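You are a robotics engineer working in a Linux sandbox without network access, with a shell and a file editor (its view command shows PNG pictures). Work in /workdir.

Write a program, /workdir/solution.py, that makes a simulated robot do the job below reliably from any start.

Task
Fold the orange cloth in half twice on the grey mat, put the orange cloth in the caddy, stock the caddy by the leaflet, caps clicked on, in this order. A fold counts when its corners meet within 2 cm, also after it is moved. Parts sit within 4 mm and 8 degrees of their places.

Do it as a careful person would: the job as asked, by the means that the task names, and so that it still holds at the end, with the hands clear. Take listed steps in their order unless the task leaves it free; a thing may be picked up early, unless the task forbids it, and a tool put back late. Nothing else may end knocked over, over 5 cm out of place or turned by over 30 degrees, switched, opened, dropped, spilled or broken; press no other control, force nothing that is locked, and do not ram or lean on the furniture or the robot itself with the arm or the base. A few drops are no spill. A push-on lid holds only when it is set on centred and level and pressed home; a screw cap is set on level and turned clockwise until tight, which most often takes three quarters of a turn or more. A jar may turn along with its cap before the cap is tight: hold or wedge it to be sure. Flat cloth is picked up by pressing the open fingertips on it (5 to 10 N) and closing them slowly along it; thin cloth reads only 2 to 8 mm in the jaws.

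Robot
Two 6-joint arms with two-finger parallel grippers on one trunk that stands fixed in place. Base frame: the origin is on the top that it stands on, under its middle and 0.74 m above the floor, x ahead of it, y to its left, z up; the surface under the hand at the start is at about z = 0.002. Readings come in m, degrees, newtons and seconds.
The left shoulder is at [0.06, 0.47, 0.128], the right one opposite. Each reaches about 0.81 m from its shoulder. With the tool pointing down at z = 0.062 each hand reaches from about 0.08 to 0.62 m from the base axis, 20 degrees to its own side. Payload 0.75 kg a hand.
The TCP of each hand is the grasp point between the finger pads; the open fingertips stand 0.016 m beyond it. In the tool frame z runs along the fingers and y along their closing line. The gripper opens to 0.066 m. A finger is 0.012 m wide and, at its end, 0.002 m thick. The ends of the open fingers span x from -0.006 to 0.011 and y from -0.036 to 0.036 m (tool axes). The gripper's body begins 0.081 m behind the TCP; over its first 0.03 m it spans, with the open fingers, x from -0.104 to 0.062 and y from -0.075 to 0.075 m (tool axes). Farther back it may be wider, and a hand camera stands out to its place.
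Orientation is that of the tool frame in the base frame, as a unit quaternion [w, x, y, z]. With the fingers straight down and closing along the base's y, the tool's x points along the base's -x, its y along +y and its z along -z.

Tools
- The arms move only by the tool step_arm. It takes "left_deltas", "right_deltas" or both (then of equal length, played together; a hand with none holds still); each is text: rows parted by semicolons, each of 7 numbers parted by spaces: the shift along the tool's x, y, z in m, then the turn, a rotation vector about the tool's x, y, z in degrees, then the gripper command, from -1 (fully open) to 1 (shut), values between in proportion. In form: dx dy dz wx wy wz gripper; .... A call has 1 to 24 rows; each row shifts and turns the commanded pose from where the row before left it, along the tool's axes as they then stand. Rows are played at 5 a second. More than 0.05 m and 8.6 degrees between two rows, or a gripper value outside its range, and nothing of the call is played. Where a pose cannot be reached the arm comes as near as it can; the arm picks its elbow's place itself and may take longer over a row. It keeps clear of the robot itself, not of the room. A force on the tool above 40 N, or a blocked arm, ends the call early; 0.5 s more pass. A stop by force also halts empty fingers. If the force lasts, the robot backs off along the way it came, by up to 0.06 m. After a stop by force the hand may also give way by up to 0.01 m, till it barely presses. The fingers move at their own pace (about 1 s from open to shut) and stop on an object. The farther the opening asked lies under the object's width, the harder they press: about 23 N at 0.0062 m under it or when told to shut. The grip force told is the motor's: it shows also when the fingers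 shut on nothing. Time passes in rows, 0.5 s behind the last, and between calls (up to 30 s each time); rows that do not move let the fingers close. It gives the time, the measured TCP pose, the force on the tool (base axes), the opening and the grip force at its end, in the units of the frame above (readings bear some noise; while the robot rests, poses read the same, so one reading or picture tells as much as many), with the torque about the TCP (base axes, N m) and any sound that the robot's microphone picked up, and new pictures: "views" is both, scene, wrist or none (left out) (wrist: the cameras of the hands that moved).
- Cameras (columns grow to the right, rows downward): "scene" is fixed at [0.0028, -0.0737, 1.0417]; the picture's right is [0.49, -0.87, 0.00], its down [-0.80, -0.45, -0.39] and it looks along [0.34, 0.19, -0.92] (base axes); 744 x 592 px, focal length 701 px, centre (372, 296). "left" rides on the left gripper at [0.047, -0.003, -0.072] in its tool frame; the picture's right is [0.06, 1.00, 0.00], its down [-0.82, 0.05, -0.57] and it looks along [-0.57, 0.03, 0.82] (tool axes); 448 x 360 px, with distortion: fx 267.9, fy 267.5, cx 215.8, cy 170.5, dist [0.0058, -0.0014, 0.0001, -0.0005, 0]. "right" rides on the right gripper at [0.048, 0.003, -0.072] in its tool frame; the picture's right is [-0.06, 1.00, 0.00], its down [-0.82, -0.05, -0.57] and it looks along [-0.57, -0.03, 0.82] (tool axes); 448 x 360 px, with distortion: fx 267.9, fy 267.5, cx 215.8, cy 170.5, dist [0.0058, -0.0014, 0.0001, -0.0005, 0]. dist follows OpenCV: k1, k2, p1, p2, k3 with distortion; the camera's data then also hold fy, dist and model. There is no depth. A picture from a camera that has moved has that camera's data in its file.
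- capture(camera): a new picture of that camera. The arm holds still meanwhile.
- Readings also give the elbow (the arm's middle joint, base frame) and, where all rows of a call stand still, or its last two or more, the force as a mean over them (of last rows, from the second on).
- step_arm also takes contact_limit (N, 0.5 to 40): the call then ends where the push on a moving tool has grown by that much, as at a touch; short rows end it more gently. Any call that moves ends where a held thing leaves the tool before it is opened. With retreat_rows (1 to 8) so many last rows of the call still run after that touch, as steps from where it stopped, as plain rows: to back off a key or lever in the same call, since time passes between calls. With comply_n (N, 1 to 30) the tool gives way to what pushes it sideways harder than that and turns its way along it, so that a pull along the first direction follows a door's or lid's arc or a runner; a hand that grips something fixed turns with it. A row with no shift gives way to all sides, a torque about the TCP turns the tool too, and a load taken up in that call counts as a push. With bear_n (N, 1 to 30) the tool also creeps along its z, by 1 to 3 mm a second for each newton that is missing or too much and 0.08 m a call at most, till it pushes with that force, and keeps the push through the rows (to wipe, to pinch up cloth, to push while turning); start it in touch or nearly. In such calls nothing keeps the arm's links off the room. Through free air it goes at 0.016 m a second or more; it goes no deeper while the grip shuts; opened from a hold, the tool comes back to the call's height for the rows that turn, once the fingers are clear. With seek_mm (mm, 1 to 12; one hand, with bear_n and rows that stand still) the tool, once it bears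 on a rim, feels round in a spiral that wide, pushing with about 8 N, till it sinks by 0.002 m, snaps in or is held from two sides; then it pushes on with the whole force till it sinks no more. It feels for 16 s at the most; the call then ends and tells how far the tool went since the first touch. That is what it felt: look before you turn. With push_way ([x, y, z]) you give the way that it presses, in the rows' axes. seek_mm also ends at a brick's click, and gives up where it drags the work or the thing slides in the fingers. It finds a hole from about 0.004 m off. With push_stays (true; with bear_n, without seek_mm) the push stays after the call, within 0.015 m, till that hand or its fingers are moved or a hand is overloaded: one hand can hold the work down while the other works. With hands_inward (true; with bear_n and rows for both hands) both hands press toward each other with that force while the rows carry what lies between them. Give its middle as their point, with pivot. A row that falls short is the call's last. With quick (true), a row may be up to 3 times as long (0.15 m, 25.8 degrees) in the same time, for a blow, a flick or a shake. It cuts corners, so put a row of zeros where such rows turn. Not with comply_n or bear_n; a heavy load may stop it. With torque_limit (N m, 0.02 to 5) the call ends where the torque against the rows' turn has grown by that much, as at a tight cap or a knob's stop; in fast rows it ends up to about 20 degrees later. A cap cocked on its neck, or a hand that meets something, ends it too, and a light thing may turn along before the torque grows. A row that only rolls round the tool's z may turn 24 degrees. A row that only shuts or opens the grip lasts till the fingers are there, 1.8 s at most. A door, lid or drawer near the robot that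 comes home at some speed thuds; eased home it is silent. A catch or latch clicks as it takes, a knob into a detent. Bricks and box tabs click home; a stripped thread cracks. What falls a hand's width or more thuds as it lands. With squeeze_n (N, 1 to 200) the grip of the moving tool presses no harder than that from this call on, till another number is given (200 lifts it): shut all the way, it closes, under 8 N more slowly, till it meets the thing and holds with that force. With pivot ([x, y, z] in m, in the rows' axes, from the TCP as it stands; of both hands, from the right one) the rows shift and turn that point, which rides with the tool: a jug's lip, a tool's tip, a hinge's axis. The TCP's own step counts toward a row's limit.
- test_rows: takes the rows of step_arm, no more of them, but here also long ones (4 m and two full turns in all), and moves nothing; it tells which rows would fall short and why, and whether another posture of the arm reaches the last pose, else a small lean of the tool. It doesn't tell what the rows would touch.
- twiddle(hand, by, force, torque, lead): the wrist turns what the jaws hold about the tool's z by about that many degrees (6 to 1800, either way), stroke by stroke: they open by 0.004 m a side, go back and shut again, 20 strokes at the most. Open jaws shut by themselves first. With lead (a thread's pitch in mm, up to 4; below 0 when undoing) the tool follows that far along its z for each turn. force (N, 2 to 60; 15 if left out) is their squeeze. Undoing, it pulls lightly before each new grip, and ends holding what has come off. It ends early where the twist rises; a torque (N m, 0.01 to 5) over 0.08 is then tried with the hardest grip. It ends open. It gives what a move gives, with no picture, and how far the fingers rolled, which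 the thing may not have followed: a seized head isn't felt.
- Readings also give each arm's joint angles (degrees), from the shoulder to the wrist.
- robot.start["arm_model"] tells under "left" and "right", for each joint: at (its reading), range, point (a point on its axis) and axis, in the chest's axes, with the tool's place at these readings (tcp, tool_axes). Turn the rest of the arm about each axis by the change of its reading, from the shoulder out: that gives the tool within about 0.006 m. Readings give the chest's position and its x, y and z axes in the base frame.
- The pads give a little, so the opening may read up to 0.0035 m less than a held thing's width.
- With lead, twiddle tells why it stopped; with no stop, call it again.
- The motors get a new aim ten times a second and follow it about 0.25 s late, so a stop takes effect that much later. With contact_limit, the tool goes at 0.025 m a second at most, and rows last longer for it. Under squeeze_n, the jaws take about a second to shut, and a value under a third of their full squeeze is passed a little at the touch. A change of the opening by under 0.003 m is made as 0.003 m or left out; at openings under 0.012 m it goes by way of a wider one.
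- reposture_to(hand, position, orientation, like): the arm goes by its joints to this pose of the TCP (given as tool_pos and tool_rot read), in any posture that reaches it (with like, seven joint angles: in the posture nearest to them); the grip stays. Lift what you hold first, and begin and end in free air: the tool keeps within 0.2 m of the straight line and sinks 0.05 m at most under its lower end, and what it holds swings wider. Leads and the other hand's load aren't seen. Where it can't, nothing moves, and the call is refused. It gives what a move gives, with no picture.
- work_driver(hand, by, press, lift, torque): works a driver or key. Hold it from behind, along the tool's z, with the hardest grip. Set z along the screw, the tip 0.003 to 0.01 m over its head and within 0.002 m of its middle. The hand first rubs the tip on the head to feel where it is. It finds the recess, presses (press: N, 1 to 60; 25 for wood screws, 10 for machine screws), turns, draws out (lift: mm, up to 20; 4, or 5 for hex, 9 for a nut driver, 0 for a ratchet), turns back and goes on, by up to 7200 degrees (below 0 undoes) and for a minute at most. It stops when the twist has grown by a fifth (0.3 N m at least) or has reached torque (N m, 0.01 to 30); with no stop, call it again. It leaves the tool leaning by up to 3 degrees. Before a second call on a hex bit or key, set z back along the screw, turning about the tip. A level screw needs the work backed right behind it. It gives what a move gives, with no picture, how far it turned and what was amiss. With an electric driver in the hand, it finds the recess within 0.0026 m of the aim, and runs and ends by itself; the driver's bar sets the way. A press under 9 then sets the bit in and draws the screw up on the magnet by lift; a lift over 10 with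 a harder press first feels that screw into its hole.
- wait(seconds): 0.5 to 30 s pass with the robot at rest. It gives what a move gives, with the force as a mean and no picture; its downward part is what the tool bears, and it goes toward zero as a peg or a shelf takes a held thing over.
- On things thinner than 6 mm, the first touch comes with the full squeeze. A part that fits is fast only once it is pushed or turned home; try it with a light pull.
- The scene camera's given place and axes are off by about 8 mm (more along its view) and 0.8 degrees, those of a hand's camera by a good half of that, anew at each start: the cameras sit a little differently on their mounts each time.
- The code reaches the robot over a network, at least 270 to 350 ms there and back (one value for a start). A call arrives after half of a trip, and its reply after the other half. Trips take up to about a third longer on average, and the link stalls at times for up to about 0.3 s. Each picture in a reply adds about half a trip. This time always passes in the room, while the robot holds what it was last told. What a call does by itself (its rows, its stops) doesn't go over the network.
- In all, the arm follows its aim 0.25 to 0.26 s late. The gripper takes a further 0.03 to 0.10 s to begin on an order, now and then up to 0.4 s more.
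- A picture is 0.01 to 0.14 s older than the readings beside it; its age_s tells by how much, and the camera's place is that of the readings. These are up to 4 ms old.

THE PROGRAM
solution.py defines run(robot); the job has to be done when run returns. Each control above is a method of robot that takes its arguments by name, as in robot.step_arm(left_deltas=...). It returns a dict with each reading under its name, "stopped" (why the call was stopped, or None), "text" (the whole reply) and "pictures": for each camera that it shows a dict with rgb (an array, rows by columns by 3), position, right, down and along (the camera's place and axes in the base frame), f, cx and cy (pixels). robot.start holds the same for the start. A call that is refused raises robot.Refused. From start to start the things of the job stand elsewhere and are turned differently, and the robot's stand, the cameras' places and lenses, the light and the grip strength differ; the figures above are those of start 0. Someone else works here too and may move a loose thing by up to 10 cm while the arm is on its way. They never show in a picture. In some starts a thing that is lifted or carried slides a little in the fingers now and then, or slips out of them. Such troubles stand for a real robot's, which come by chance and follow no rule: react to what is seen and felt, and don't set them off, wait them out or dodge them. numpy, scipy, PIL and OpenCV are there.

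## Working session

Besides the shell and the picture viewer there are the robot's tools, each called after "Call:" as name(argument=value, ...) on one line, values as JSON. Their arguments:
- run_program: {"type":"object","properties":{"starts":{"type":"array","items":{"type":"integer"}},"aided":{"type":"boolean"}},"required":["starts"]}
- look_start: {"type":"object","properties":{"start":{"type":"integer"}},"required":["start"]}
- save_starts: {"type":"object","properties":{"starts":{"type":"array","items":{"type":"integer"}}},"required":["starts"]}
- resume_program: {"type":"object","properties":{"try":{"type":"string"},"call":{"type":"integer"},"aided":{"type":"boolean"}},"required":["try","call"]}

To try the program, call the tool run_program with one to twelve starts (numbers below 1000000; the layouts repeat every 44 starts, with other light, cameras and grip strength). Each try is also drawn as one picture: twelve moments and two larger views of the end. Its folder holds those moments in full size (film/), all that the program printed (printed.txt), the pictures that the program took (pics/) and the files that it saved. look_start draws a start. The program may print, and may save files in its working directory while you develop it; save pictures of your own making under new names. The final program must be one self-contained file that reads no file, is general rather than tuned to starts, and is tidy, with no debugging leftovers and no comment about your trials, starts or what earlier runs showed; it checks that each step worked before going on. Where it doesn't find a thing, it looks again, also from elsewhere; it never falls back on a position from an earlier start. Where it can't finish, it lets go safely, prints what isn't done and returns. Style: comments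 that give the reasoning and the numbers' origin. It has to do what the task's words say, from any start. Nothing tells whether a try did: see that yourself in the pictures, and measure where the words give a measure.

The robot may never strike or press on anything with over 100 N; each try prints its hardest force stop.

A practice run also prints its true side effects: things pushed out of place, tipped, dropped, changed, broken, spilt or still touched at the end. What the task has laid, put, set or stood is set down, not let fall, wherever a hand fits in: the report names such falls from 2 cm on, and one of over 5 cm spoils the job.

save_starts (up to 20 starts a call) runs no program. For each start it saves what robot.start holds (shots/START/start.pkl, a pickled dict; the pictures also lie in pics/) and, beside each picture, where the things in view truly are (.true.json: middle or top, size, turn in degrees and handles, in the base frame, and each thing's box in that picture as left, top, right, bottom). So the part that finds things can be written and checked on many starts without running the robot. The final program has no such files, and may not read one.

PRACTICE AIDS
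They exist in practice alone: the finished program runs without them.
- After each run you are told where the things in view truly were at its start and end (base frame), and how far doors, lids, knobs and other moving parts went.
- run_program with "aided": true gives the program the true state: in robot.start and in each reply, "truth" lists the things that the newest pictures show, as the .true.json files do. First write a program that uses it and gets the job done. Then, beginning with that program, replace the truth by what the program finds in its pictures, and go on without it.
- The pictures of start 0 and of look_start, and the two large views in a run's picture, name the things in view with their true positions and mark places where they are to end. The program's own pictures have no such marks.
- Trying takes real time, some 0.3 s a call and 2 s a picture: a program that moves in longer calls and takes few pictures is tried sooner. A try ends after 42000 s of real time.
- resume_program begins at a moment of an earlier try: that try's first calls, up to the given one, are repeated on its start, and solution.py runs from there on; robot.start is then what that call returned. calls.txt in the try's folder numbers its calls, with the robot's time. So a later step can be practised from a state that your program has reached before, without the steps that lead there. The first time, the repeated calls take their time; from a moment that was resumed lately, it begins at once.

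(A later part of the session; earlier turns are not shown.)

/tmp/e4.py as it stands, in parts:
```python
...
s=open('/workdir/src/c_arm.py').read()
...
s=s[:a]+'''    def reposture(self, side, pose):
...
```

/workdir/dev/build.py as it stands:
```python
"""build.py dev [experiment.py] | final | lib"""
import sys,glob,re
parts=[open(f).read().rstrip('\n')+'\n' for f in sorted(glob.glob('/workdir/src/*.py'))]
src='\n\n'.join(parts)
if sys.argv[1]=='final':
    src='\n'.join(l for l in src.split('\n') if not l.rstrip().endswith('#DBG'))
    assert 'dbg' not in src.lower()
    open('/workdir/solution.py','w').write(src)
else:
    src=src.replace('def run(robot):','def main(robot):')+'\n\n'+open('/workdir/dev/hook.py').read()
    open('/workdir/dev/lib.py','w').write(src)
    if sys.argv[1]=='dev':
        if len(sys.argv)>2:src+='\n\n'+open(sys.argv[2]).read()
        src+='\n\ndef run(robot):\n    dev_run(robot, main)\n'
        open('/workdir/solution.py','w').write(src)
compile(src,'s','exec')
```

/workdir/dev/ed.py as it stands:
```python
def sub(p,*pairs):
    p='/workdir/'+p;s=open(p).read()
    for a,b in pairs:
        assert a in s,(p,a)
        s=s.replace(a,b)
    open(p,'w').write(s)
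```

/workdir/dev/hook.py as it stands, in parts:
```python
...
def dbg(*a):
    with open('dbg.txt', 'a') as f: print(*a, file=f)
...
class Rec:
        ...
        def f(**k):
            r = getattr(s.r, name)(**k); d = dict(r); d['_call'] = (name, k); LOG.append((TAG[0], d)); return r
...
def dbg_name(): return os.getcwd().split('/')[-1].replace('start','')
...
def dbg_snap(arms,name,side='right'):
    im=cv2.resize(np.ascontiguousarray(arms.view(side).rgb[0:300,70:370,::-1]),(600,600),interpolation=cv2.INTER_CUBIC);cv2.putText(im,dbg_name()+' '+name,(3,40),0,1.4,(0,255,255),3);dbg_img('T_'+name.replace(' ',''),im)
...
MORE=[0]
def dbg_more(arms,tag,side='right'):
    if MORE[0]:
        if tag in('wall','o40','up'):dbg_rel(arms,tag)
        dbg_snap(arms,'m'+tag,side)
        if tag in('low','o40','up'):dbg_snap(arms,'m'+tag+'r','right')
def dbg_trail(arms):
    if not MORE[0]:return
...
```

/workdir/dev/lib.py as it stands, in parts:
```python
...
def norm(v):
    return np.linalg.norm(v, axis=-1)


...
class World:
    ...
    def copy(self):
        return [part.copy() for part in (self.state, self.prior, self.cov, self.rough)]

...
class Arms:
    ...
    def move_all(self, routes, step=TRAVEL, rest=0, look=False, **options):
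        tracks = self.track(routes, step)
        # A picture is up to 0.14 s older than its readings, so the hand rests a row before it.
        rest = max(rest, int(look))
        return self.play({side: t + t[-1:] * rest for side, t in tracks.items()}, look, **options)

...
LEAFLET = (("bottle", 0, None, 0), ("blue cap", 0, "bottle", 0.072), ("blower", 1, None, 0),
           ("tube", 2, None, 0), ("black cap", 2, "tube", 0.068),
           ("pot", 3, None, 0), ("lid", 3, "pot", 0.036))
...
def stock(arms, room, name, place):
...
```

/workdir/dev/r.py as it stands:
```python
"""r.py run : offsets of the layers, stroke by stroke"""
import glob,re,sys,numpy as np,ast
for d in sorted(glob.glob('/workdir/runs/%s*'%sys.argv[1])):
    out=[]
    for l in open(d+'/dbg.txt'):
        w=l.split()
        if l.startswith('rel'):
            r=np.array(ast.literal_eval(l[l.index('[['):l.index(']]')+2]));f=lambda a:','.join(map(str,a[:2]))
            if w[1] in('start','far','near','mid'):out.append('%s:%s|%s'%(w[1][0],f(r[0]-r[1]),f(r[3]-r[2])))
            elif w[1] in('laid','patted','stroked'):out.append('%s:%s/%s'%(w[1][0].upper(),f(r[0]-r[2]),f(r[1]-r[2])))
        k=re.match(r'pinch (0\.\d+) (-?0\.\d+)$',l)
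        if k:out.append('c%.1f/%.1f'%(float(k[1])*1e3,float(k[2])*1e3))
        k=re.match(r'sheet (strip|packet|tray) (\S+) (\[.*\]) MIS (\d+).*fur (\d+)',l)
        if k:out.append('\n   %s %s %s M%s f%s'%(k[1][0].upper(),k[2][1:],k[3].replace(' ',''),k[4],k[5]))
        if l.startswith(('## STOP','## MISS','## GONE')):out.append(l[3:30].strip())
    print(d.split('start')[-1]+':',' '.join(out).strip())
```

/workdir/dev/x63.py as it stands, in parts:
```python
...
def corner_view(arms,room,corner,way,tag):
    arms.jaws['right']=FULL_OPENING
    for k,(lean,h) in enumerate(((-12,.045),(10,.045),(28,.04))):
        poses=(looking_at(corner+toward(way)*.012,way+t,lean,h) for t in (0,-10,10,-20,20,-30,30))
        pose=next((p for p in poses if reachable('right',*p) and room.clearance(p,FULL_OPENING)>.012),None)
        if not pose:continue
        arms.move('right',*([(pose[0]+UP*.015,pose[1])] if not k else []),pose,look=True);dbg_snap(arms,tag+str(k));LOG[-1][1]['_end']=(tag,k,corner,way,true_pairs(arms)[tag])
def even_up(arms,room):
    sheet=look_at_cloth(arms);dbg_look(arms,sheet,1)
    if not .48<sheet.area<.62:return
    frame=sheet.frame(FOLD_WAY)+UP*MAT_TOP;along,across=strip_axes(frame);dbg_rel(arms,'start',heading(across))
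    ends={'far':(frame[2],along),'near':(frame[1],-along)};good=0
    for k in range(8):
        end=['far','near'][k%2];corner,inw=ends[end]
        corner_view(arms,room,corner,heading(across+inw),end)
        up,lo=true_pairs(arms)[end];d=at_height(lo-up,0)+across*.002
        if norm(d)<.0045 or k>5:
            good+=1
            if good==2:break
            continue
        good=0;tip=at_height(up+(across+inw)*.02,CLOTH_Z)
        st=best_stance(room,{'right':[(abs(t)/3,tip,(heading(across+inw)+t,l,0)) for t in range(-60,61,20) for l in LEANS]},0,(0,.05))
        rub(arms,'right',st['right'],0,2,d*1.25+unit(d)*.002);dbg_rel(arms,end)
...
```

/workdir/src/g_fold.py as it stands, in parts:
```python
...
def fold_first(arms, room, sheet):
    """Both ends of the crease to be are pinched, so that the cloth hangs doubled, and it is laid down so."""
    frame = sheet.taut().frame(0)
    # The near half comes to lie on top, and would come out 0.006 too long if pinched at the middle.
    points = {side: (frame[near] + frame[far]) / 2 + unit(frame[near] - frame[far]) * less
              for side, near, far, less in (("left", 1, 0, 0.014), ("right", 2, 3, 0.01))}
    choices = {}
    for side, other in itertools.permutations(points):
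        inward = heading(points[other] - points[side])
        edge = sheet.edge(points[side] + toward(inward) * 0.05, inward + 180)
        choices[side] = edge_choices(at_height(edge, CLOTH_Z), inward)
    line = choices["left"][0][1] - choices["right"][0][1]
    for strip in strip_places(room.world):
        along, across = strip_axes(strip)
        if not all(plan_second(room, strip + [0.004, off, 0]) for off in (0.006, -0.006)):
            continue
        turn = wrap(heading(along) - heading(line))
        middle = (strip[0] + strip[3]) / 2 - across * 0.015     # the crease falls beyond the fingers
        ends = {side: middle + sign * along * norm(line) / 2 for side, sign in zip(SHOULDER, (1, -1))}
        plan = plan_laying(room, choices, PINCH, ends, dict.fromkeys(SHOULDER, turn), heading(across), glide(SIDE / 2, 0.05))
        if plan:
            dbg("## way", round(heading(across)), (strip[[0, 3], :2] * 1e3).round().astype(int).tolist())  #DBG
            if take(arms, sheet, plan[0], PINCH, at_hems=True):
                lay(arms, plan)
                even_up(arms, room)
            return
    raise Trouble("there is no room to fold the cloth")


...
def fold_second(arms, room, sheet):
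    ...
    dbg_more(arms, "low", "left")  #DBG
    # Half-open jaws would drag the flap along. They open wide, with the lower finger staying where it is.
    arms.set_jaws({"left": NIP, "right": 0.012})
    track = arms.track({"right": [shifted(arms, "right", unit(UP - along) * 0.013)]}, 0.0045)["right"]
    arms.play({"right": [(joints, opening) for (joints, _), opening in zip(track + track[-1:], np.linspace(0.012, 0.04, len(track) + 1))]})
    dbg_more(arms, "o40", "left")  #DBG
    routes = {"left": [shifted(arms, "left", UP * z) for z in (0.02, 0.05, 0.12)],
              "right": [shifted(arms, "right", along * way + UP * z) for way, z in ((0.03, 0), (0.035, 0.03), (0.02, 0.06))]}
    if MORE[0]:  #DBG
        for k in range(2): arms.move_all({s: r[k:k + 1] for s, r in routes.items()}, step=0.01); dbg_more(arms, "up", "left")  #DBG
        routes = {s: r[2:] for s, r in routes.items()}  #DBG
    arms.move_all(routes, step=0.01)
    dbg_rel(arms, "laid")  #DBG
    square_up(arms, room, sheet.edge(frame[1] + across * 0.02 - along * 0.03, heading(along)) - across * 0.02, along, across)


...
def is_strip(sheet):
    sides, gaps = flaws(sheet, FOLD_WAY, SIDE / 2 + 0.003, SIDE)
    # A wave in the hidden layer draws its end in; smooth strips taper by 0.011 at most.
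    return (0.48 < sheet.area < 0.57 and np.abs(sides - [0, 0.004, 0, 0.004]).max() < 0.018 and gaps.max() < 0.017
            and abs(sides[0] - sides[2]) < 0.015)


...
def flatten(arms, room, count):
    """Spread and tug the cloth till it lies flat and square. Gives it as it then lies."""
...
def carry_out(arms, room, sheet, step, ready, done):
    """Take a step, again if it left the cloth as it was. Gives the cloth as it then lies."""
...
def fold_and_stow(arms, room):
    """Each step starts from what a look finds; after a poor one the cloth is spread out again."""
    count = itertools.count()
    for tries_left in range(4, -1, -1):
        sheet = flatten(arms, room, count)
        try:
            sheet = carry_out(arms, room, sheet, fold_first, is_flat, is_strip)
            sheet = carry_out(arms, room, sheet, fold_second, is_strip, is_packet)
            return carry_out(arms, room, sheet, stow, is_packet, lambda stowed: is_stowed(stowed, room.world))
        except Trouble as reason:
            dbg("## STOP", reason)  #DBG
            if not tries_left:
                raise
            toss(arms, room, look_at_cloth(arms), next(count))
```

View /workdir/dev/v/a.png

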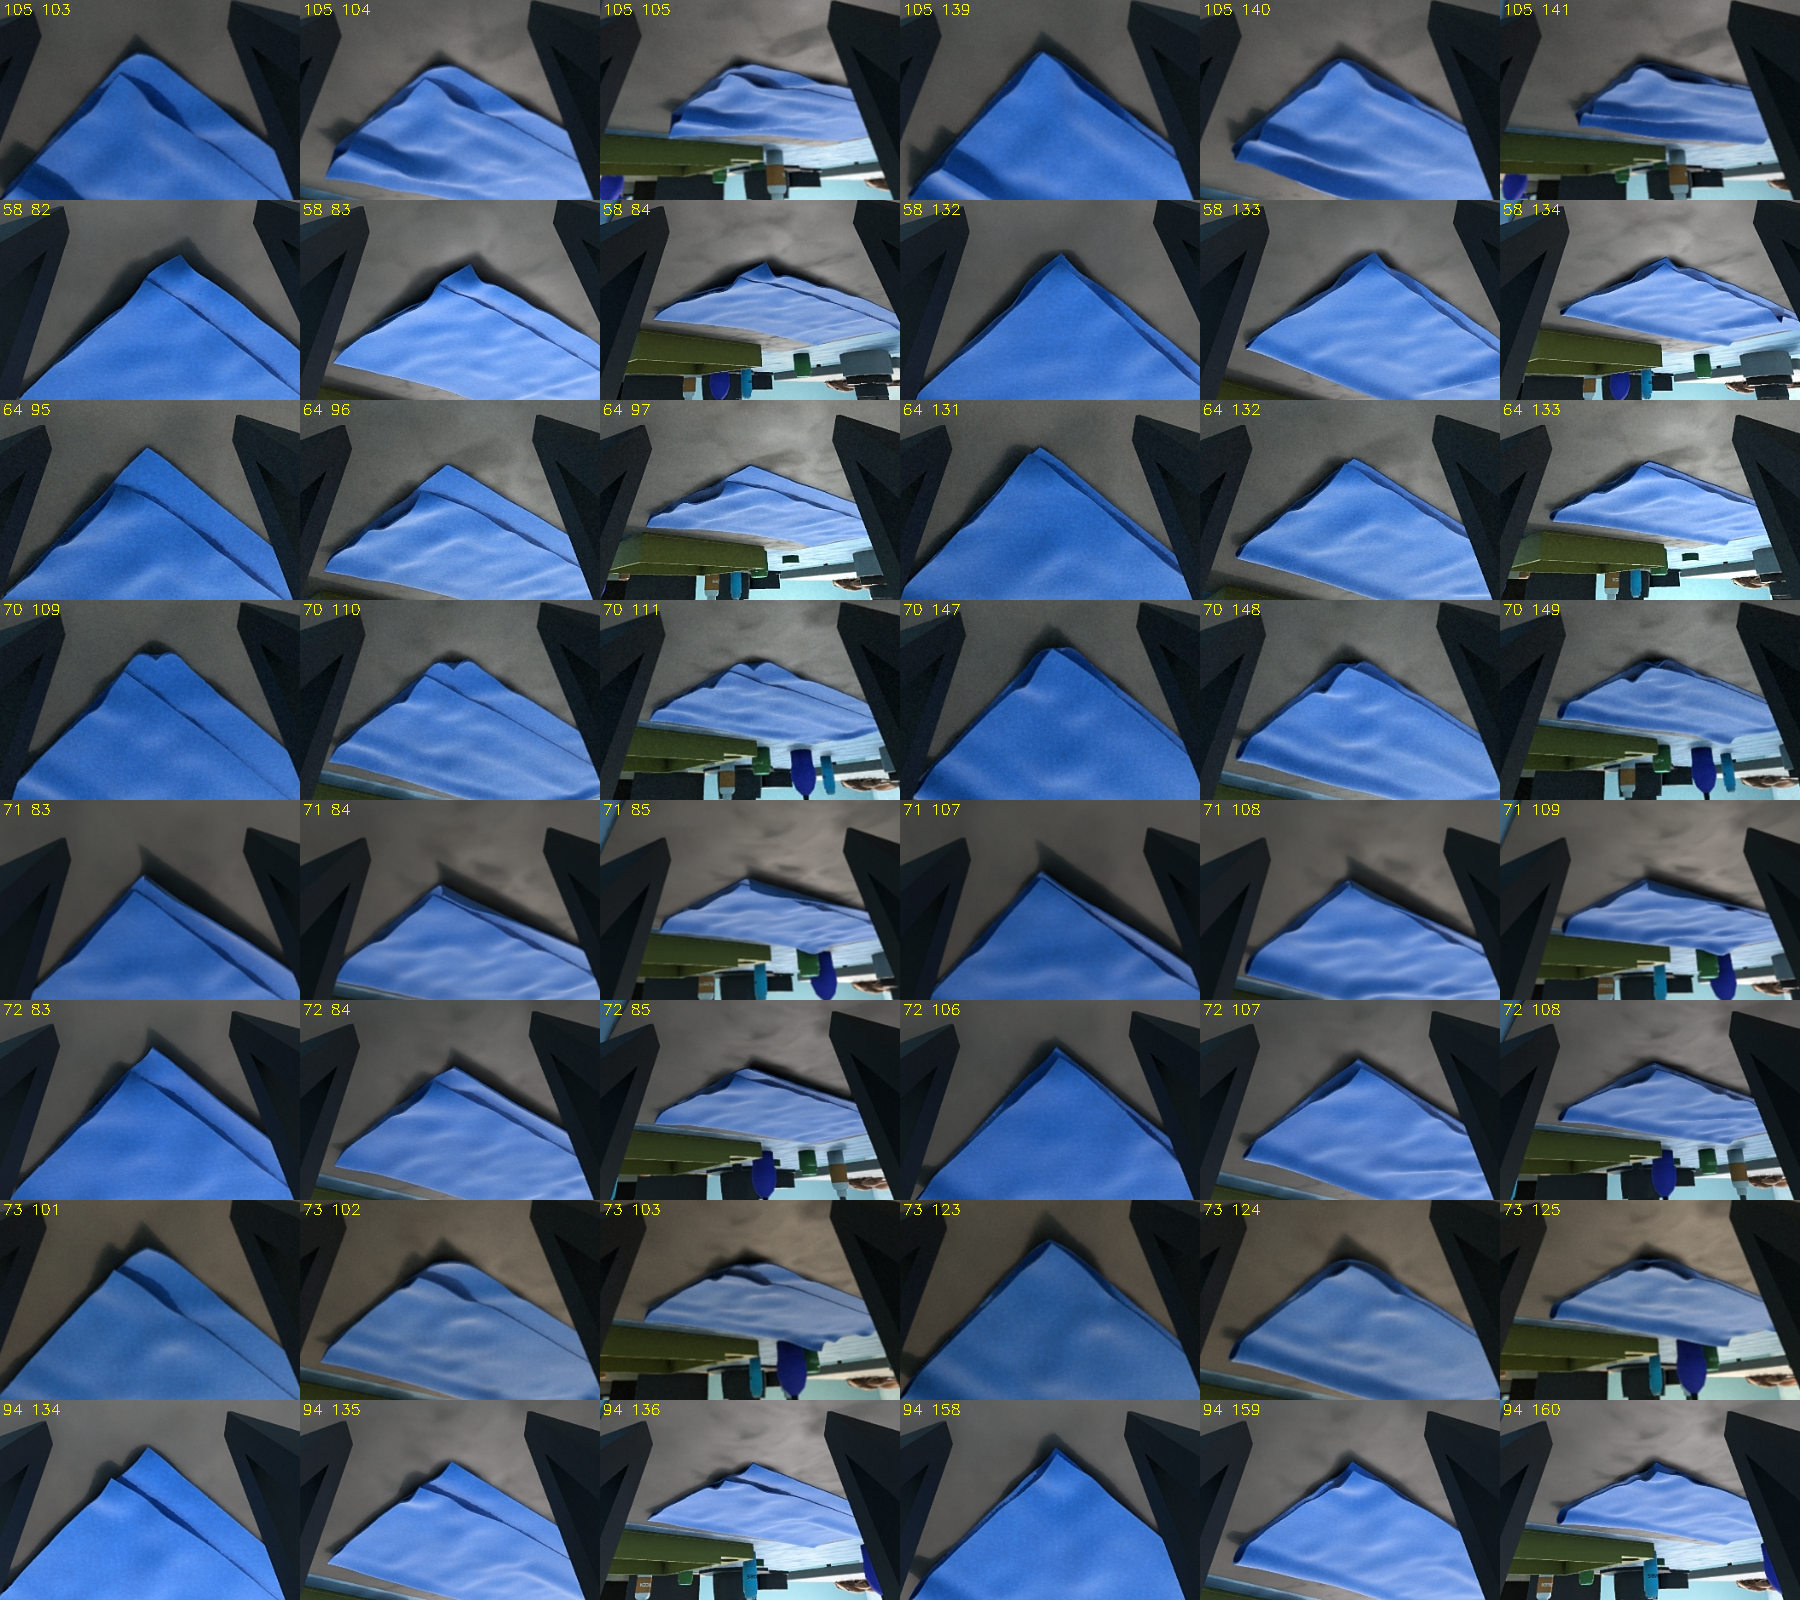

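```bash
cd /workdir; python - <<'E'
import sys;sys.path.insert(0,'dev')
from ed import sub
sub('src/g_fold.py',('(("left", 1, 0, 0.014), ("right", 2, 3, 0.01))','(("left", 1, 0, 0.0065), ("right", 2, 3, 0.0035))'))
import shutil;shutil.copy('dev/x63.py','dev/x64.py')
sub('dev/x64.py',('if norm(d)<.0045 or k>5:','if True:'),("    sheet = flatten(","""    if dbg_name().endswith('_28'):
        for name, *place in LEAFLET:stock(arms, room, name, place)
        return
    sheet = flatten("""),("fold_first, is_flat, is_strip)","fold_first, is_flat, lambda s:dbg('## OK' if is_strip(s) else '## STOP strip') or .45<s.area<.62);MORE[0]=1"),
("    carry_out(arms, room, sheet, stow,","    MORE[0]=0\n    carry_out(arms, room, sheet, stow,"),("((-12,.045),(10,.045),(28,.04))","((-12,.045),(10,.045))"))
sub('dev/hook.py',("        if tag in('low','o40','up'):dbg_snap(arms,'m'+tag+'r','right')\n",""),("    if MORE[0]:\n        if tag in('wall','o40','up')","    if MORE[0] and tag in('astride','nipped','wall'):\n        if tag in('wall','nipped')"))
sub('src/g_fold.py',('''    if MORE[0]:  #DBG
        for k in range(2): arms.move_all({s: r[k:k + 1] for s, r in routes.items()}, step=0.01); dbg_more(arms, "up", "left")  #DBG
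        routes = {s: r[2:] for s, r in routes.items()}  #DBG
''',''))
sub('dev/r.py',("('start','far','near','mid')","('start','far','near','mid','nipped','wall','shut')"),("(w[1][0],f(r[0]-r[1]),f(r[3]-r[2]))","(w[1][:2],f(r[0]-r[1]),f(r[3]-r[2]) if w[1] not in('nipped','wall','shut') else '')"))
E
python dev/build.py dev dev/x64.py
```

```text
(no output)
```

Call:
run_program(starts=[28,27,72,70,58,105,64,94,31,108], aided=true)

```text
start 28: the program ran to its end; ended at 2085 s after 1161 calls; force stops 16, the hardest at 44 N; side effects: none; picture: runs/170_start28/film.png
truly, at the start (base frame, m): orange cloth middle [0.42, -0.222, 0.02], its own corners [[0.317, -0.196, 0.006], [0.374, -0.253, 0.003], [0.51, -0.303, 0.005], [0.471, -0.116, 0.014]], 29% lying open; grey mat top [0.375, -0.145, 0.002], turned -90.0 degrees; caddy top [0.446, 0.2, 0.004], turned -90.0 degrees; white spray bottle middle [0.082, 0.113, 0.048], turned -115.0 degrees; red air blower middle [0.221, 0.18, 0.059], turned 69.0 degrees; yellow swab tube middle [0.444, 0.399, 0.039], turned 101.0 degrees; green putty pot middle [0.145, 0.134, 0.022], turned 16.0 degrees; blue bottle cap middle [0.386, 0.37, 0.015], turned -39.0 degrees; black tube cap middle [0.158, 0.359, 0.009], turned -80.0 degrees; green pot lid middle [0.115, 0.269, 0.008], turned 134.0 degrees; teal cleaning caddy middle [0.415, 0.2, 0.017], turned -90.0 degrees; leaflet middle [0.644, 0.285, 0.133], turned -90.0 degrees
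truly, at the end (base frame, m): orange cloth middle [0.42, -0.222, 0.02], its own corners [[0.317, -0.196, 0.006], [0.374, -0.253, 0.003], [0.51, -0.303, 0.005], [0.471, -0.116, 0.014]], 29% lying open; grey mat top [0.375, -0.145, 0.002], turned -90.0 degrees; caddy top [0.443, 0.194, 0.004], turned -91.0 degrees; white spray bottle middle [0.318, 0.266, 0.052], turned -128.0 degrees; red air blower middle [0.317, 0.216, 0.063], turned 76.0 degrees; yellow swab tube middle [0.318, 0.169, 0.043], turned -158.0 degrees; green putty pot middle [0.062, 0.236, 0.03], turned 120.0 degrees; blue bottle cap middle [0.318, 0.266, 0.091], turned -111.0 degrees; black tube cap middle [0.318, 0.169, 0.081], turned -111.0 degrees; green pot lid middle [0.062, 0.237, 0.008], turned 14.0 degrees; red data lead middle [0.233, -0.453, 0.002]; yellow data lead middle [0.33, -0.453, 0.002]; red data plug middle [0.257, -0.545, 0.004], turned 90.0 degrees; yellow data plug middle [0.306, -0.545, 0.004], turned 90.0 degrees; yellow data plug middle [0.354, -0.545, 0.004], turned 90.0 degrees; blue data lead middle [0.427, -0.453, 0.002]
<run_path>.Trouble: the lid is not in its place

start 27: the program ran to its end; ended at 468 s after 169 calls; force stops 0; side effects: none; picture: runs/170_start27/film.png
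truly, at the start (base frame, m): orange cloth middle [0.399, -0.179, 0.021], its own corners [[0.29, -0.17, 0.003], [0.356, -0.221, 0.003], [0.517, -0.229, 0.005], [0.423, -0.075, 0.005]], 31% lying open; caddy top [0.446, 0.15, 0.004], turned -90.0 degrees; white spray bottle middle [0.272, 0.295, 0.048], turned 31.0 degrees; red air blower middle [0.156, 0.067, 0.059], turned 109.0 degrees; yellow swab tube middle [0.194, 0.203, 0.039], turned 142.0 degrees; green putty pot middle [0.233, 0.03, 0.023], turned -34.0 degrees; blue bottle cap middle [0.443, 0.358, 0.015], turned 84.0 degrees; black tube cap middle [0.212, 0.356, 0.009], turned 93.0 degrees; green pot lid middle [0.438, 0.297, 0.008], turned -71.0 degrees; teal cleaning caddy middle [0.415, 0.15, 0.017], turned -90.0 degrees; leaflet middle [0.644, 0.235, 0.133], turned -90.0 degrees
truly, at the end (base frame, m): orange cloth middle [0.451, 0.154, 0.009], its own corners [[0.394, 0.08, 0.005], [0.407, 0.073, 0.008], [0.404, 0.071, 0.012], [0.415, 0.07, 0.006]], 26% lying open; grey mat top [0.375, -0.195, 0.002], turned -90.0 degrees; caddy top [0.446, 0.15, 0.004], turned -90.0 degrees; white spray bottle middle [0.272, 0.295, 0.048], turned 31.0 degrees; red air blower middle [0.156, 0.067, 0.059], turned 109.0 degrees; yellow swab tube middle [0.194, 0.203, 0.039], turned 142.0 degrees; green putty pot middle [0.22, 0.04, 0.022], turned -40.0 degrees; blue bottle cap middle [0.443, 0.358, 0.015], turned 84.0 degrees; black tube cap middle [0.212, 0.356, 0.009], turned 93.0 degrees; green pot lid middle [0.438, 0.297, 0.008], turned -71.0 degrees; leaflet middle [0.644, 0.235, 0.133], turned -90.0 degrees; teal cleaning caddy middle [0.415, 0.15, 0.017], turned -90.0 degrees; yellow data lead middle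 [0.33, -0.503, 0.002]; red data lead middle [0.233, -0.503, 0.002]; yellow data plug middle [0.306, -0.595, 0.004], turned 90.0 degrees; blue data lead middle [0.427, -0.503, 0.002]

start 72: the program ran to its end; ended at 563 s after 187 calls; force stops 0; side effects: none; picture: runs/170_start72/film.png
truly, at the start (base frame, m): orange cloth middle [0.42, -0.222, 0.02], its own corners [[0.317, -0.196, 0.006], [0.374, -0.253, 0.003], [0.51, -0.303, 0.005], [0.471, -0.116, 0.014]], 29% lying open; grey mat top [0.375, -0.145, 0.002], turned -90.0 degrees; caddy top [0.446, 0.2, 0.004], turned -90.0 degrees; white spray bottle middle [0.082, 0.113, 0.048], turned -115.0 degrees; red air blower middle [0.221, 0.18, 0.059], turned 69.0 degrees; yellow swab tube middle [0.444, 0.399, 0.039], turned 101.0 degrees; green putty pot middle [0.145, 0.134, 0.022], turned 16.0 degrees; blue bottle cap middle [0.386, 0.37, 0.015], turned -39.0 degrees; black tube cap middle [0.158, 0.359, 0.009], turned -80.0 degrees; green pot lid middle [0.115, 0.269, 0.008], turned 134.0 degrees; teal cleaning caddy middle [0.415, 0.2, 0.017], turned -90.0 degrees; leaflet middle [0.644, 0.285, 0.133], turned -90.0 degrees
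truly, at the end (base frame, m): orange cloth middle [0.351, -0.04, 0.006], its own corners [[0.489, -0.1, 0.003], [0.481, -0.119, 0.008], [0.207, -0.095, 0.018], [0.215, -0.092, 0.014]], 49% lying open; grey mat top [0.375, -0.145, 0.002], turned -90.0 degrees; caddy top [0.446, 0.2, 0.004], turned -90.0 degrees; white spray bottle middle [0.082, 0.113, 0.048], turned -115.0 degrees; red air blower middle [0.221, 0.18, 0.059], turned 69.0 degrees; yellow swab tube middle [0.444, 0.399, 0.039], turned 101.0 degrees; green putty pot middle [0.145, 0.134, 0.022], turned 16.0 degrees; blue bottle cap middle [0.386, 0.37, 0.015], turned -39.0 degrees; black tube cap middle [0.158, 0.359, 0.009], turned -80.0 degrees; green pot lid middle [0.115, 0.269, 0.008], turned 134.0 degrees; teal cleaning caddy middle [0.415, 0.2, 0.017], turned -90.0 degrees; leaflet middle [0.644, 0.285, 0.133], turned -90.0 degrees; yellow data lead middle [0.33, -0.453, 0.002]; red data lead middle [0.233, -0.453, 0.002]; blue data lead middle [0.427, -0.453, 0.002]
<run_path>.Trouble: the cloth does not lie as it should

start 70: the program ran to its end; ended at 559 s after 216 calls; force stops 0; side effects: none; picture: runs/170_start70/film.png
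truly, at the start (base frame, m): orange cloth middle [0.41, -0.164, 0.02], its own corners [[0.296, -0.158, 0.006], [0.368, -0.199, 0.003], [0.502, -0.23, 0.005], [0.457, -0.039, 0.004]], 33% lying open; grey mat top [0.375, -0.145, 0.002], turned -90.0 degrees; caddy top [0.446, 0.2, 0.004], turned -90.0 degrees; white spray bottle middle [0.21, 0.31, 0.048], turned -156.0 degrees; red air blower middle [0.145, 0.14, 0.059], turned -133.0 degrees; yellow swab tube middle [0.031, 0.17, 0.039], turned 147.0 degrees; green putty pot middle [0.238, 0.153, 0.022], turned 71.0 degrees; blue bottle cap middle [0.507, 0.447, 0.015], turned -132.0 degrees; black tube cap middle [0.127, 0.273, 0.009], turned 101.0 degrees; green pot lid middle [0.244, 0.389, 0.008], turned 141.0 degrees; teal cleaning caddy middle [0.415, 0.2, 0.017], turned -90.0 degrees; leaflet middle [0.646, 0.281, 0.133], turned -90.0 degrees
truly, at the end (base frame, m): orange cloth middle [0.267, -0.03, 0.007], its own corners [[0.203, -0.08, 0.003], [0.195, -0.066, 0.007], [0.181, -0.081, 0.005], [0.216, -0.104, 0.003]], 28% lying open; grey mat top [0.375, -0.145, 0.002], turned -90.0 degrees; caddy top [0.446, 0.2, 0.004], turned -90.0 degrees; white spray bottle middle [0.21, 0.31, 0.048], turned -156.0 degrees; red air blower middle [0.145, 0.14, 0.059], turned -133.0 degrees; yellow swab tube middle [0.031, 0.17, 0.039], turned 147.0 degrees; green putty pot middle [0.238, 0.153, 0.022], turned 71.0 degrees; blue bottle cap middle [0.507, 0.447, 0.015], turned -132.0 degrees; black tube cap middle [0.127, 0.273, 0.009], turned 101.0 degrees; green pot lid middle [0.244, 0.389, 0.008], turned 141.0 degrees; teal cleaning caddy middle [0.415, 0.2, 0.017], turned -90.0 degrees; leaflet middle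 [0.646, 0.281, 0.133], turned -90.0 degrees; yellow data lead middle [0.33, -0.453, 0.002]; red data lead middle [0.233, -0.453, 0.002]; blue data lead middle [0.427, -0.453, 0.002]
<run_path>.Trouble: the cloth does not lie as it should

start 58: the program ran to its end; ended at 508 s after 202 calls; force stops 0; side effects: none; picture: runs/170_start58/film.png
truly, at the start (base frame, m): orange cloth middle [0.43, -0.206, 0.019], its own corners [[0.321, -0.177, 0.003], [0.379, -0.245, 0.003], [0.508, -0.305, 0.003], [0.496, -0.087, 0.004]], 39% lying open; grey mat top [0.375, -0.145, 0.002], turned -90.0 degrees; caddy top [0.391, 0.095, 0.006], turned 175.0 degrees; white spray bottle middle [0.225, 0.374, 0.048], turned 158.0 degrees; red air blower middle [0.207, 0.256, 0.059], turned -168.0 degrees; yellow swab tube middle [0.145, 0.233, 0.039], turned -52.0 degrees; green putty pot middle [0.122, 0.07, 0.022], turned -161.0 degrees; blue bottle cap middle [0.506, 0.376, 0.015], turned -136.0 degrees; black tube cap middle [0.437, 0.395, 0.009], turned -132.0 degrees; green pot lid middle [0.277, 0.302, 0.008], turned -104.0 degrees; teal cleaning caddy middle [0.394, 0.126, 0.018], turned 175.0 degrees; leaflet middle [0.644, 0.285, 0.133], turned -90.0 degrees
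truly, at the end (base frame, m): orange cloth middle [0.39, 0.115, 0.01], its own corners [[0.325, 0.046, 0.018], [0.329, 0.051, 0.024], [0.334, 0.053, 0.027], [0.346, 0.046, 0.014]], 26% lying open; grey mat top [0.375, -0.145, 0.002], turned -90.0 degrees; caddy top [0.391, 0.095, 0.006], turned 175.0 degrees; white spray bottle middle [0.225, 0.374, 0.048], turned 158.0 degrees; red air blower middle [0.207, 0.256, 0.059], turned -168.0 degrees; yellow swab tube middle [0.145, 0.233, 0.039], turned -52.0 degrees; green putty pot middle [0.122, 0.07, 0.022], turned -161.0 degrees; blue bottle cap middle [0.506, 0.376, 0.015], turned -136.0 degrees; black tube cap middle [0.437, 0.395, 0.009], turned -132.0 degrees; green pot lid middle [0.277, 0.302, 0.008], turned -104.0 degrees; teal cleaning caddy middle [0.394, 0.126, 0.018], turned 175.0 degrees; red data lead middle [0.233, -0.453, 0.002]; yellow data lead middle [0.33, -0.453, 0.002]; red data plug middle [0.257, -0.545, 0.004], turned 90.0 degrees; yellow data plug middle [0.306, -0.545, 0.004], turned 90.0 degrees; yellow data plug middle [0.354, -0.545, 0.004], turned 90.0 degrees

start 105: the program ran to its end; ended at 434 s after 157 calls; force stops 0; side effects: none; picture: runs/170_start105/film.png
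truly, at the start (base frame, m): orange cloth middle [0.431, -0.144, 0.02], its own corners [[0.322, -0.104, 0.007], [0.384, -0.17, 0.003], [0.5, -0.24, 0.006], [0.483, -0.031, 0.004]], 35% lying open; grey mat top [0.375, -0.095, 0.002], turned -90.0 degrees; caddy top [0.446, 0.25, 0.004], turned -90.0 degrees; white spray bottle middle [0.24, 0.187, 0.048], turned -80.0 degrees; red air blower middle [0.48, 0.435, 0.059], turned -172.0 degrees; yellow swab tube middle [0.109, 0.022, 0.039], turned 126.0 degrees; green putty pot middle [0.256, 0.382, 0.022], turned 5.0 degrees; blue bottle cap middle [0.481, 0.493, 0.015], turned -103.0 degrees; black tube cap middle [0.356, 0.419, 0.009], turned -126.0 degrees; green pot lid middle [0.165, 0.356, 0.008], turned -104.0 degrees; teal cleaning caddy middle [0.415, 0.25, 0.017], turned -90.0 degrees; leaflet middle [0.644, 0.335, 0.133], turned -90.0 degrees
truly, at the end (base frame, m): orange cloth middle [0.274, -0.038, 0.008], its own corners [[0.25, -0.1, 0.032], [0.269, -0.096, 0.027], [0.204, -0.099, 0.003], [0.206, -0.097, 0.006]], 24% lying open; grey mat top [0.375, -0.095, 0.002], turned -90.0 degrees; caddy top [0.446, 0.25, 0.004], turned -90.0 degrees; white spray bottle middle [0.24, 0.187, 0.048], turned -80.0 degrees; red air blower middle [0.48, 0.435, 0.059], turned -172.0 degrees; yellow swab tube middle [0.109, 0.022, 0.039], turned 126.0 degrees; green putty pot middle [0.256, 0.382, 0.022], turned 5.0 degrees; blue bottle cap middle [0.481, 0.493, 0.015], turned -103.0 degrees; black tube cap middle [0.356, 0.419, 0.009], turned -126.0 degrees; green pot lid middle [0.165, 0.356, 0.008], turned -104.0 degrees; teal cleaning caddy middle [0.415, 0.25, 0.017], turned -90.0 degrees; yellow data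 lead middle [0.33, -0.403, 0.002]; red data lead middle [0.233, -0.403, 0.002]; leaflet middle [0.644, 0.335, 0.133], turned -90.0 degrees; blue data lead middle [0.427, -0.403, 0.002]
<run_path>.Trouble: the cloth does not lie as it should

start 64: the program ran to its end; ended at 579 s after 199 calls; force stops 0; side effects: none; picture: runs/170_start64/film.png
truly, at the start (base frame, m): orange cloth middle [0.406, -0.162, 0.02], its own corners [[0.323, -0.11, 0.014], [0.352, -0.193, 0.003], [0.465, -0.26, 0.003], [0.397, -0.066, 0.013]], 24% lying open; grey mat top [0.375, -0.145, 0.002], turned -90.0 degrees; caddy top [0.378, 0.129, 0.005], turned 176.0 degrees; white spray bottle middle [0.226, 0.288, 0.048], turned -45.0 degrees; red air blower middle [0.444, 0.436, 0.059], turned -68.0 degrees; yellow swab tube middle [0.158, 0.289, 0.039], turned -140.0 degrees; green putty pot middle [0.235, 0.105, 0.022], turned -75.0 degrees; blue bottle cap middle [0.382, 0.44, 0.015], turned -82.0 degrees; black tube cap middle [0.262, 0.422, 0.009], turned -176.0 degrees; green pot lid middle [0.126, 0.128, 0.008], turned 170.0 degrees; teal cleaning caddy middle [0.38, 0.16, 0.018], turned 176.0 degrees; leaflet middle [0.632, 0.334, 0.133], turned -88.0 degrees
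truly, at the end (base frame, m): orange cloth middle [0.385, 0.144, 0.011], its own corners [[0.33, 0.061, 0.011], [0.349, 0.068, 0.012], [0.338, 0.084, 0.009], [0.326, 0.065, 0.008]], 27% lying open; grey mat top [0.375, -0.145, 0.002], turned -90.0 degrees; caddy top [0.378, 0.129, 0.005], turned 176.0 degrees; white spray bottle middle [0.226, 0.288, 0.048], turned -45.0 degrees; red air blower middle [0.444, 0.436, 0.059], turned -68.0 degrees; yellow swab tube middle [0.158, 0.289, 0.039], turned -140.0 degrees; green putty pot middle [0.235, 0.105, 0.022], turned -75.0 degrees; blue bottle cap middle [0.382, 0.44, 0.015], turned -82.0 degrees; black tube cap middle [0.262, 0.422, 0.009], turned -176.0 degrees; green pot lid middle [0.126, 0.128, 0.008], turned 170.0 degrees; teal cleaning caddy middle [0.38, 0.16, 0.018], turned 176.0 degrees; yellow data lead middle [0.33, -0.453, 0.002]; red data lead middle [0.233, -0.453, 0.002]; yellow data plug middle [0.306, -0.545, 0.004], turned 90.0 degrees; red data plug middle [0.257, -0.545, 0.004], turned 90.0 degrees; yellow data plug middle [0.354, -0.545, 0.004], turned 90.0 degrees

start 94: the program ran to its end; ended at 497 s after 177 calls; force stops 0; side effects: none; picture: runs/170_start94/film.png
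truly, at the start (base frame, m): orange cloth middle [0.42, -0.181, 0.022], its own corners [[0.317, -0.162, 0.005], [0.371, -0.217, 0.003], [0.516, -0.264, 0.003], [0.473, -0.078, 0.012]], 29% lying open; grey mat top [0.375, -0.145, 0.002], turned -90.0 degrees; caddy top [0.446, 0.2, 0.004], turned -90.0 degrees; white spray bottle middle [0.336, 0.458, 0.048], turned -20.0 degrees; yellow swab tube middle [0.244, 0.17, 0.039], turned -6.0 degrees; green putty pot middle [0.26, 0.397, 0.022], turned -80.0 degrees; blue bottle cap middle [0.395, 0.348, 0.015], turned -147.0 degrees; black tube cap middle [0.32, 0.375, 0.009], turned 156.0 degrees; green pot lid middle [0.157, 0.254, 0.008], turned 107.0 degrees; teal cleaning caddy middle [0.415, 0.2, 0.017], turned -90.0 degrees; leaflet middle [0.644, 0.285, 0.133], turned -90.0 degrees
truly, at the end (base frame, m): orange cloth middle [0.272, -0.038, 0.008], its own corners [[0.21, -0.104, 0.003], [0.265, -0.102, 0.016], [0.205, -0.104, 0.003], [0.201, -0.078, 0.009]], 25% lying open; grey mat top [0.375, -0.145, 0.002], turned -90.0 degrees; caddy top [0.446, 0.2, 0.004], turned -90.0 degrees; white spray bottle middle [0.336, 0.458, 0.048], turned -20.0 degrees; yellow swab tube middle [0.244, 0.17, 0.039], turned -6.0 degrees; green putty pot middle [0.26, 0.397, 0.022], turned -80.0 degrees; blue bottle cap middle [0.395, 0.348, 0.015], turned -147.0 degrees; black tube cap middle [0.32, 0.375, 0.009], turned 156.0 degrees; green pot lid middle [0.157, 0.254, 0.008], turned 107.0 degrees; teal cleaning caddy middle [0.415, 0.2, 0.017], turned -90.0 degrees; leaflet middle [0.644, 0.285, 0.133], turned -90.0 degrees; yellow data lead middle [0.33, -0.453, 0.002]; red data lead middle [0.233, -0.453, 0.002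]; blue data lead middle [0.427, -0.453, 0.002]
<run_path>.Trouble: the cloth does not lie as it should

start 31: the program ran to its end; ended at 689 s after 254 calls; force stops 0; side effects: none; picture: runs/170_start31/film.png
truly, at the start (base frame, m): orange cloth middle [0.441, -0.073, 0.02], its own corners [[0.327, -0.066, 0.007], [0.399, -0.112, 0.003], [0.522, -0.149, 0.004], [0.481, 0.056, 0.004]], 35% lying open; grey mat top [0.375, -0.145, 0.002], turned -90.0 degrees; caddy top [0.446, 0.2, 0.004], turned -90.0 degrees; white spray bottle middle [0.126, 0.123, 0.048], turned -122.0 degrees; red air blower middle [0.462, 0.408, 0.059], turned 39.0 degrees; yellow swab tube middle [0.297, 0.396, 0.039], turned 16.0 degrees; green putty pot middle [0.228, 0.396, 0.022], turned -33.0 degrees; blue bottle cap middle [0.482, 0.336, 0.015], turned -76.0 degrees; black tube cap middle [0.395, 0.335, 0.009], turned -88.0 degrees; green pot lid middle [0.138, 0.237, 0.008], turned -139.0 degrees; teal cleaning caddy middle [0.415, 0.2, 0.017], turned -90.0 degrees; leaflet middle [0.646, 0.321, 0.133], turned -90.0 degrees
truly, at the end (base frame, m): orange cloth middle [0.453, 0.213, 0.008], its own corners [[0.401, 0.141, 0.014], [0.408, 0.131, 0.011], [0.404, 0.133, 0.011], [0.4, 0.138, 0.013]], 26% lying open; grey mat top [0.375, -0.145, 0.002], turned -90.0 degrees; caddy top [0.446, 0.2, 0.004], turned -90.0 degrees; white spray bottle middle [0.126, 0.123, 0.048], turned -122.0 degrees; red air blower middle [0.462, 0.408, 0.059], turned 39.0 degrees; yellow swab tube middle [0.297, 0.396, 0.039], turned 16.0 degrees; green putty pot middle [0.228, 0.396, 0.022], turned -33.0 degrees; blue bottle cap middle [0.482, 0.336, 0.015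], turned -76.0 degrees; black tube cap middle [0.395, 0.335, 0.009], turned -88.0 degrees; green pot lid middle [0.138, 0.237, 0.008], turned -139.0 degrees; teal cleaning caddy middle [0.415, 0.2, 0.017], turned -90.0 degrees; leaflet middle [0.646, 0.321, 0.133], turned -90.0 degrees; red data lead middle [0.233, -0.453, 0.002]; yellow data lead middle [0.33, -0.453, 0.002]; red data plug middle [0.257, -0.545, 0.004], turned 90.0 degrees; yellow data plug middle [0.306, -0.545, 0.004], turned 90.0 degrees

start 108: the program ran to its end; ended at 455 s after 169 calls; force stops 0; side effects: none; picture: runs/170_start108/film.png
truly, at the start (base frame, m): orange cloth middle [0.406, -0.162, 0.02], its own corners [[0.323, -0.11, 0.014], [0.352, -0.193, 0.003], [0.465, -0.26, 0.003], [0.397, -0.066, 0.013]], 24% lying open; grey mat top [0.375, -0.145, 0.002], turned -90.0 degrees; caddy top [0.378, 0.129, 0.005], turned 176.0 degrees; red air blower middle [0.444, 0.436, 0.059], turned -68.0 degrees; yellow swab tube middle [0.158, 0.289, 0.039], turned -140.0 degrees; green putty pot middle [0.235, 0.105, 0.022], turned -75.0 degrees; blue bottle cap middle [0.382, 0.44, 0.015], turned -82.0 degrees; black tube cap middle [0.262, 0.422, 0.009], turned -176.0 degrees; green pot lid middle [0.126, 0.128, 0.008], turned 170.0 degrees; leaflet middle [0.632, 0.334, 0.133], turned -88.0 degrees; teal cleaning caddy middle [0.38, 0.16, 0.018], turned 176.0 degrees
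truly, at the end (base frame, m): orange cloth middle [0.383, 0.145, 0.01], its own corners [[0.324, 0.076, 0.008], [0.321, 0.078, 0.014], [0.324, 0.077, 0.015], [0.335, 0.067, 0.009]], 26% lying open; grey mat top [0.375, -0.145, 0.002], turned -90.0 degrees; caddy top [0.378, 0.129, 0.005], turned 176.0 degrees; white spray bottle middle [0.226, 0.288, 0.048], turned -45.0 degrees; red air blower middle [0.444, 0.436, 0.059], turned -68.0 degrees; yellow swab tube middle [0.158, 0.289, 0.039], turned -140.0 degrees; green putty pot middle [0.235, 0.105, 0.022], turned -75.0 degrees; blue bottle cap middle [0.382, 0.44, 0.015], turned -82.0 degrees; black tube cap middle [0.262, 0.422, 0.009], turned -176.0 degrees; green pot lid middle [0.126, 0.128, 0.008], turned 170.0 degrees; teal cleaning caddy middle [0.38, 0.16, 0.018], turned 176.0 degrees; yellow data lead middle [0.33, -0.453, 0.002]; red data lead middle [0.233, -0.453, 0.002]; yellow data plug middle [0.306, -0.545, 0.004], turned 90.0 degrees; red data plug middle [0.257, -0.545, 0.004], turned 90.0 degrees; yellow data plug middle [0.354, -0.545, 0.004], turned 90.0 degrees
```

```bash
cd /workdir; python dev/r.py 170 | awk '/^[0-9]+:/{print $1; next}{print}' | sed 's/ S:[^ ]* \(S:[^ ]* \)*\(S:\)/ \2/'; awk '/^## lid/{f=1} f' runs/170_start28/dbg.txt | grep "^at\|^true\|^grip" | head -48 | sed 's/  */ /g' | tr '\n' ';'; grep -h RESULT runs/170_start28/dbg.txt | cut -c1-50
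```

```text
105:
   S .532 [140,285,146,285][1,4,1,2] M12 f0 st:12,3|-3,3 ni:10,4| wa:8,7| c2.2/2.6 sh:6,3| L:-2,46/-7,65 P:-2,46/-7,65 
   P .244 [140,134,143,129][1,3,5,2] M69 f925
108:
   S .529 [137,291,148,279][0,12,13,3] M16 f379 st:9,-11|-12,-11 ni:3,-9| wa:-4,-5| c2.2/2.4 sh:0,-3| L:-10,-9/-9,-9 P:-10,-9/-9,-9 S:-9,-10/-8,-11 
   P .282 [150,138,149,152][1,8,5,4] M16 f0 
   T .264 [154,149,131,138][5,10,3,4] M18 f0
27:
   S .537 [136,298,148,282][3,16,14,3] M21 f50 st:14,-17|-15,-15 ni:13,-14| wa:10,-13| c2.3/2.7 sh:-3,-4| L:-1,6/1,1 P:-2,5/1,0 S:-3,-6/0,-13 
   P .283 [142,147,152,146][5,3,5,5] M22 f39 
   T .271 [139,152,146,141][1,9,7,8] M23 f0
28:
31:
   S .534 [140,286,148,283][1,6,8,0] M11 f0 st:10,-6|-2,-5 
   S .534 [140,286,148,283][1,5,8,0] M11 f0 st:11,-6|-3,-5 ni:10,-5| wa:2,-2| c2.1/2.5 sh:2,-1| L:-4,-3/-10,-1 P:-4,-3/-9,-2 S:-4,-6/-8,-5 
   P .267 [144,140,146,140][4,5,6,2] M10 f143 
   T .266 [146,142,141,140][2,5,4,5] M12 f0
58:
   S .522 [136,292,146,278][2,10,12,1] M18 f0 st:9,-9|2,-18 ni:9,-9| wa:15,-9| c2.0/2.4 sh:5,3| L:-1,-5/-7,-7 P:-1,-8/-5,-8 S:-5,-20/-10,-21 
   P .269 [147,142,141,145][0,9,4,2] M26 f280 
   T .261 [150,148,128,140][8,4,4,2] M21 f84
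64:
   S .522 [145,287,137,280][1,8,6,1] M17 f260 st:6,-17|-17,-1 ni:1,-10| wa:0,-16| c2.2/2.4 sh:-6,-9| L:-2,-14/5,-16 P:-3,-14/2,-18 
   P .278 [151,134,145,158][11,1,3,2] M23 f442 
   T .282 [157,150,132,154][14,6,3,8] M24 f0
70:
   S .546 [153,301,137,279][3,19,9,2] M30 f8 st:6,-25|-24,-19 
   S .548 [153,301,138,281][2,19,9,5] M30 f6 STOP strip st:6,-25|-24,-19 ni:-3,-20| wa:-6,-21| c2.4/2.7 sh:-15,-15| L:-36,-16/-20,-20 P:-35,-17/-19,-21 S:-36,-24/-20,-37 
   P .305 [161,156,150,146][4,20,3,3] M43 f0
72:
   S .538 [142,288,150,280][4,6,7,4] M21 f40 st:20,-7|3,-8 
   P .540 [142,285,149,287][3,6,5,10] M282 f53 st:20,-6|3,-7 
   P .538 [142,284,149,288][3,7,5,16] M282 f42 st:20,-6|4,-7 
   P .537 [142,285,149,287][1,6,5,18] M282 f60
94:
   S .536 [149,292,136,279][4,13,5,2] M24 f8 st:14,-5|-22,-10 ni:14,-7| wa:32,-6| c2.5/1.8 sh:14,13| c2.5/2.4 sh:16,13| L:-12,14/-11,49 P:0,-5/-8,55 
   P .261 [156,145,142,124][1,11,4,1] M68 f1372
grip lid 0.035 24.1 [ 2.4 0. 19.6];true [-0.4 0.5 0. ] 0 ;at [-0.1 -0.5 5.1] 3.5 2;at [-0.4 -0.2 0.9] 2.5 2;at 8 [ 0.6 -0.5 -0.6] 13.0 2;at 13 [ 0.6 -0.3 -1.1] 17.1 2;at 18 [ 1. -0.6 -6. ] 16.5 2;at 23 [ 3.5 -1.1 -15.7] 13.6 2;at 28 [ 3.4 -1.1 -19.8] 24.8 2;at 33 [ 3.1 -1. -20.4] 4.0 stopped in r 2;at 8 [ 1.9 -1.3 -19.1] 2.1 2;at 13 [ 1. -1. -20.6] 17.4 2;at 18 [ 0.8 -1. -20.8] 25.0 2;at 23 [ 0.8 -1. -20.9] 30.7 2;at 28 [ 0.7 -1. -20.9] 37.7 2;at 33 [ 0.6 -1. -20.9] 38.5 2;at 8 [ -0.1 -1.4 -20.4] 7.5 2;at 13 [ -0.2 -1.5 -20.5] 17.1 2;at 18 [ -0.3 -1.4 -20.6] 22.0 2;at 23 [ -0.3 -1.4 -20.6] 27.2 2;at 28 [ -0.4 -1.5 -20.7] 28.8 2;at 33 [ -0.4 -1.4 -20.8] 35.2 2;at 8 [ 1.1 -0.7 -20.4] 5.7 2;at 13 [ 1.1 -0.8 -20.6] 18.0 2;at 18 [ 1.1 -0.8 -20.6] 22.6 2;at 23 [ 1.1 -0.7 -20.7] 28.9 2;at 28 [ 1.1 -0.7 -20.7] 30.9 2;at 33 [ 1.1 -0.7 -20.8] 37.4 2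;at 8 [ 1.1 -2.3 -20.4] 9.5 2;at 13 [ 1.1 -2.3 -20.5] 15.4 2;at 18 [ 1.1 -2.3 -20.6] 21.8 2;at 23 [ 1.1 -2.4 -20.6] 27.4 2;at 28 [ 1.1 -2.4 -20.6] 27.2 2;at 33 [ 1.1 -2.4 -20.7] 34.0 2;at 8 [ -1. -0.9 -20.4] 7.2 2;at 13 [ -1.1 -0.8 -20.6] 19.8 2;at 18 [ -1.1 -0.8 -20.6] 22.5 2;at 23 [ -1.1 -0.7 -20.7] 28.2 2;at 28 [ -1.2 -0.8 -20.8] 33.4 2;at 33 [ -1.3 -0.8 -20.8] 36.8 2;at 8 [ 1.5 -1.4 -20.5] 10.6 2;at 13 [ 1.6 -1.4 -20.7] 18.6 2;at 18 [ 1.5 -1.4 -20.7] 24.0 2;at 23 [ 1.6 -1.4 -20.8] 23.2 2;at 28 [ 1.5 -1.4 -20.8] 29.7 2;at 33 [ 1.5 -1.4 -20.9] 36.0 2;at 8 [ 0.2 -1.4 -20.4] 7.9 2;at 13 [ -0. -1.3 -20.6] 19.4 2;## RESULT bottle [ 1.3 -2.   0. ] 0 caddy [0.415, 
## RESULT blue cap [ 0.3 -1.   0. ] 0 caddy [0.415
## RESULT blower [ 0.3 -2.   0. ] 0 caddy [0.415, 
## RESULT tube [-0.7  0.   0. ] 0 caddy [0.415, 0.
## RESULT black cap [ 0.2  1.  -0. ] 0 caddy [0.41
## RESULT pot [-0.7 -1.   0. ] 0 caddy [0.414, 0.2
```

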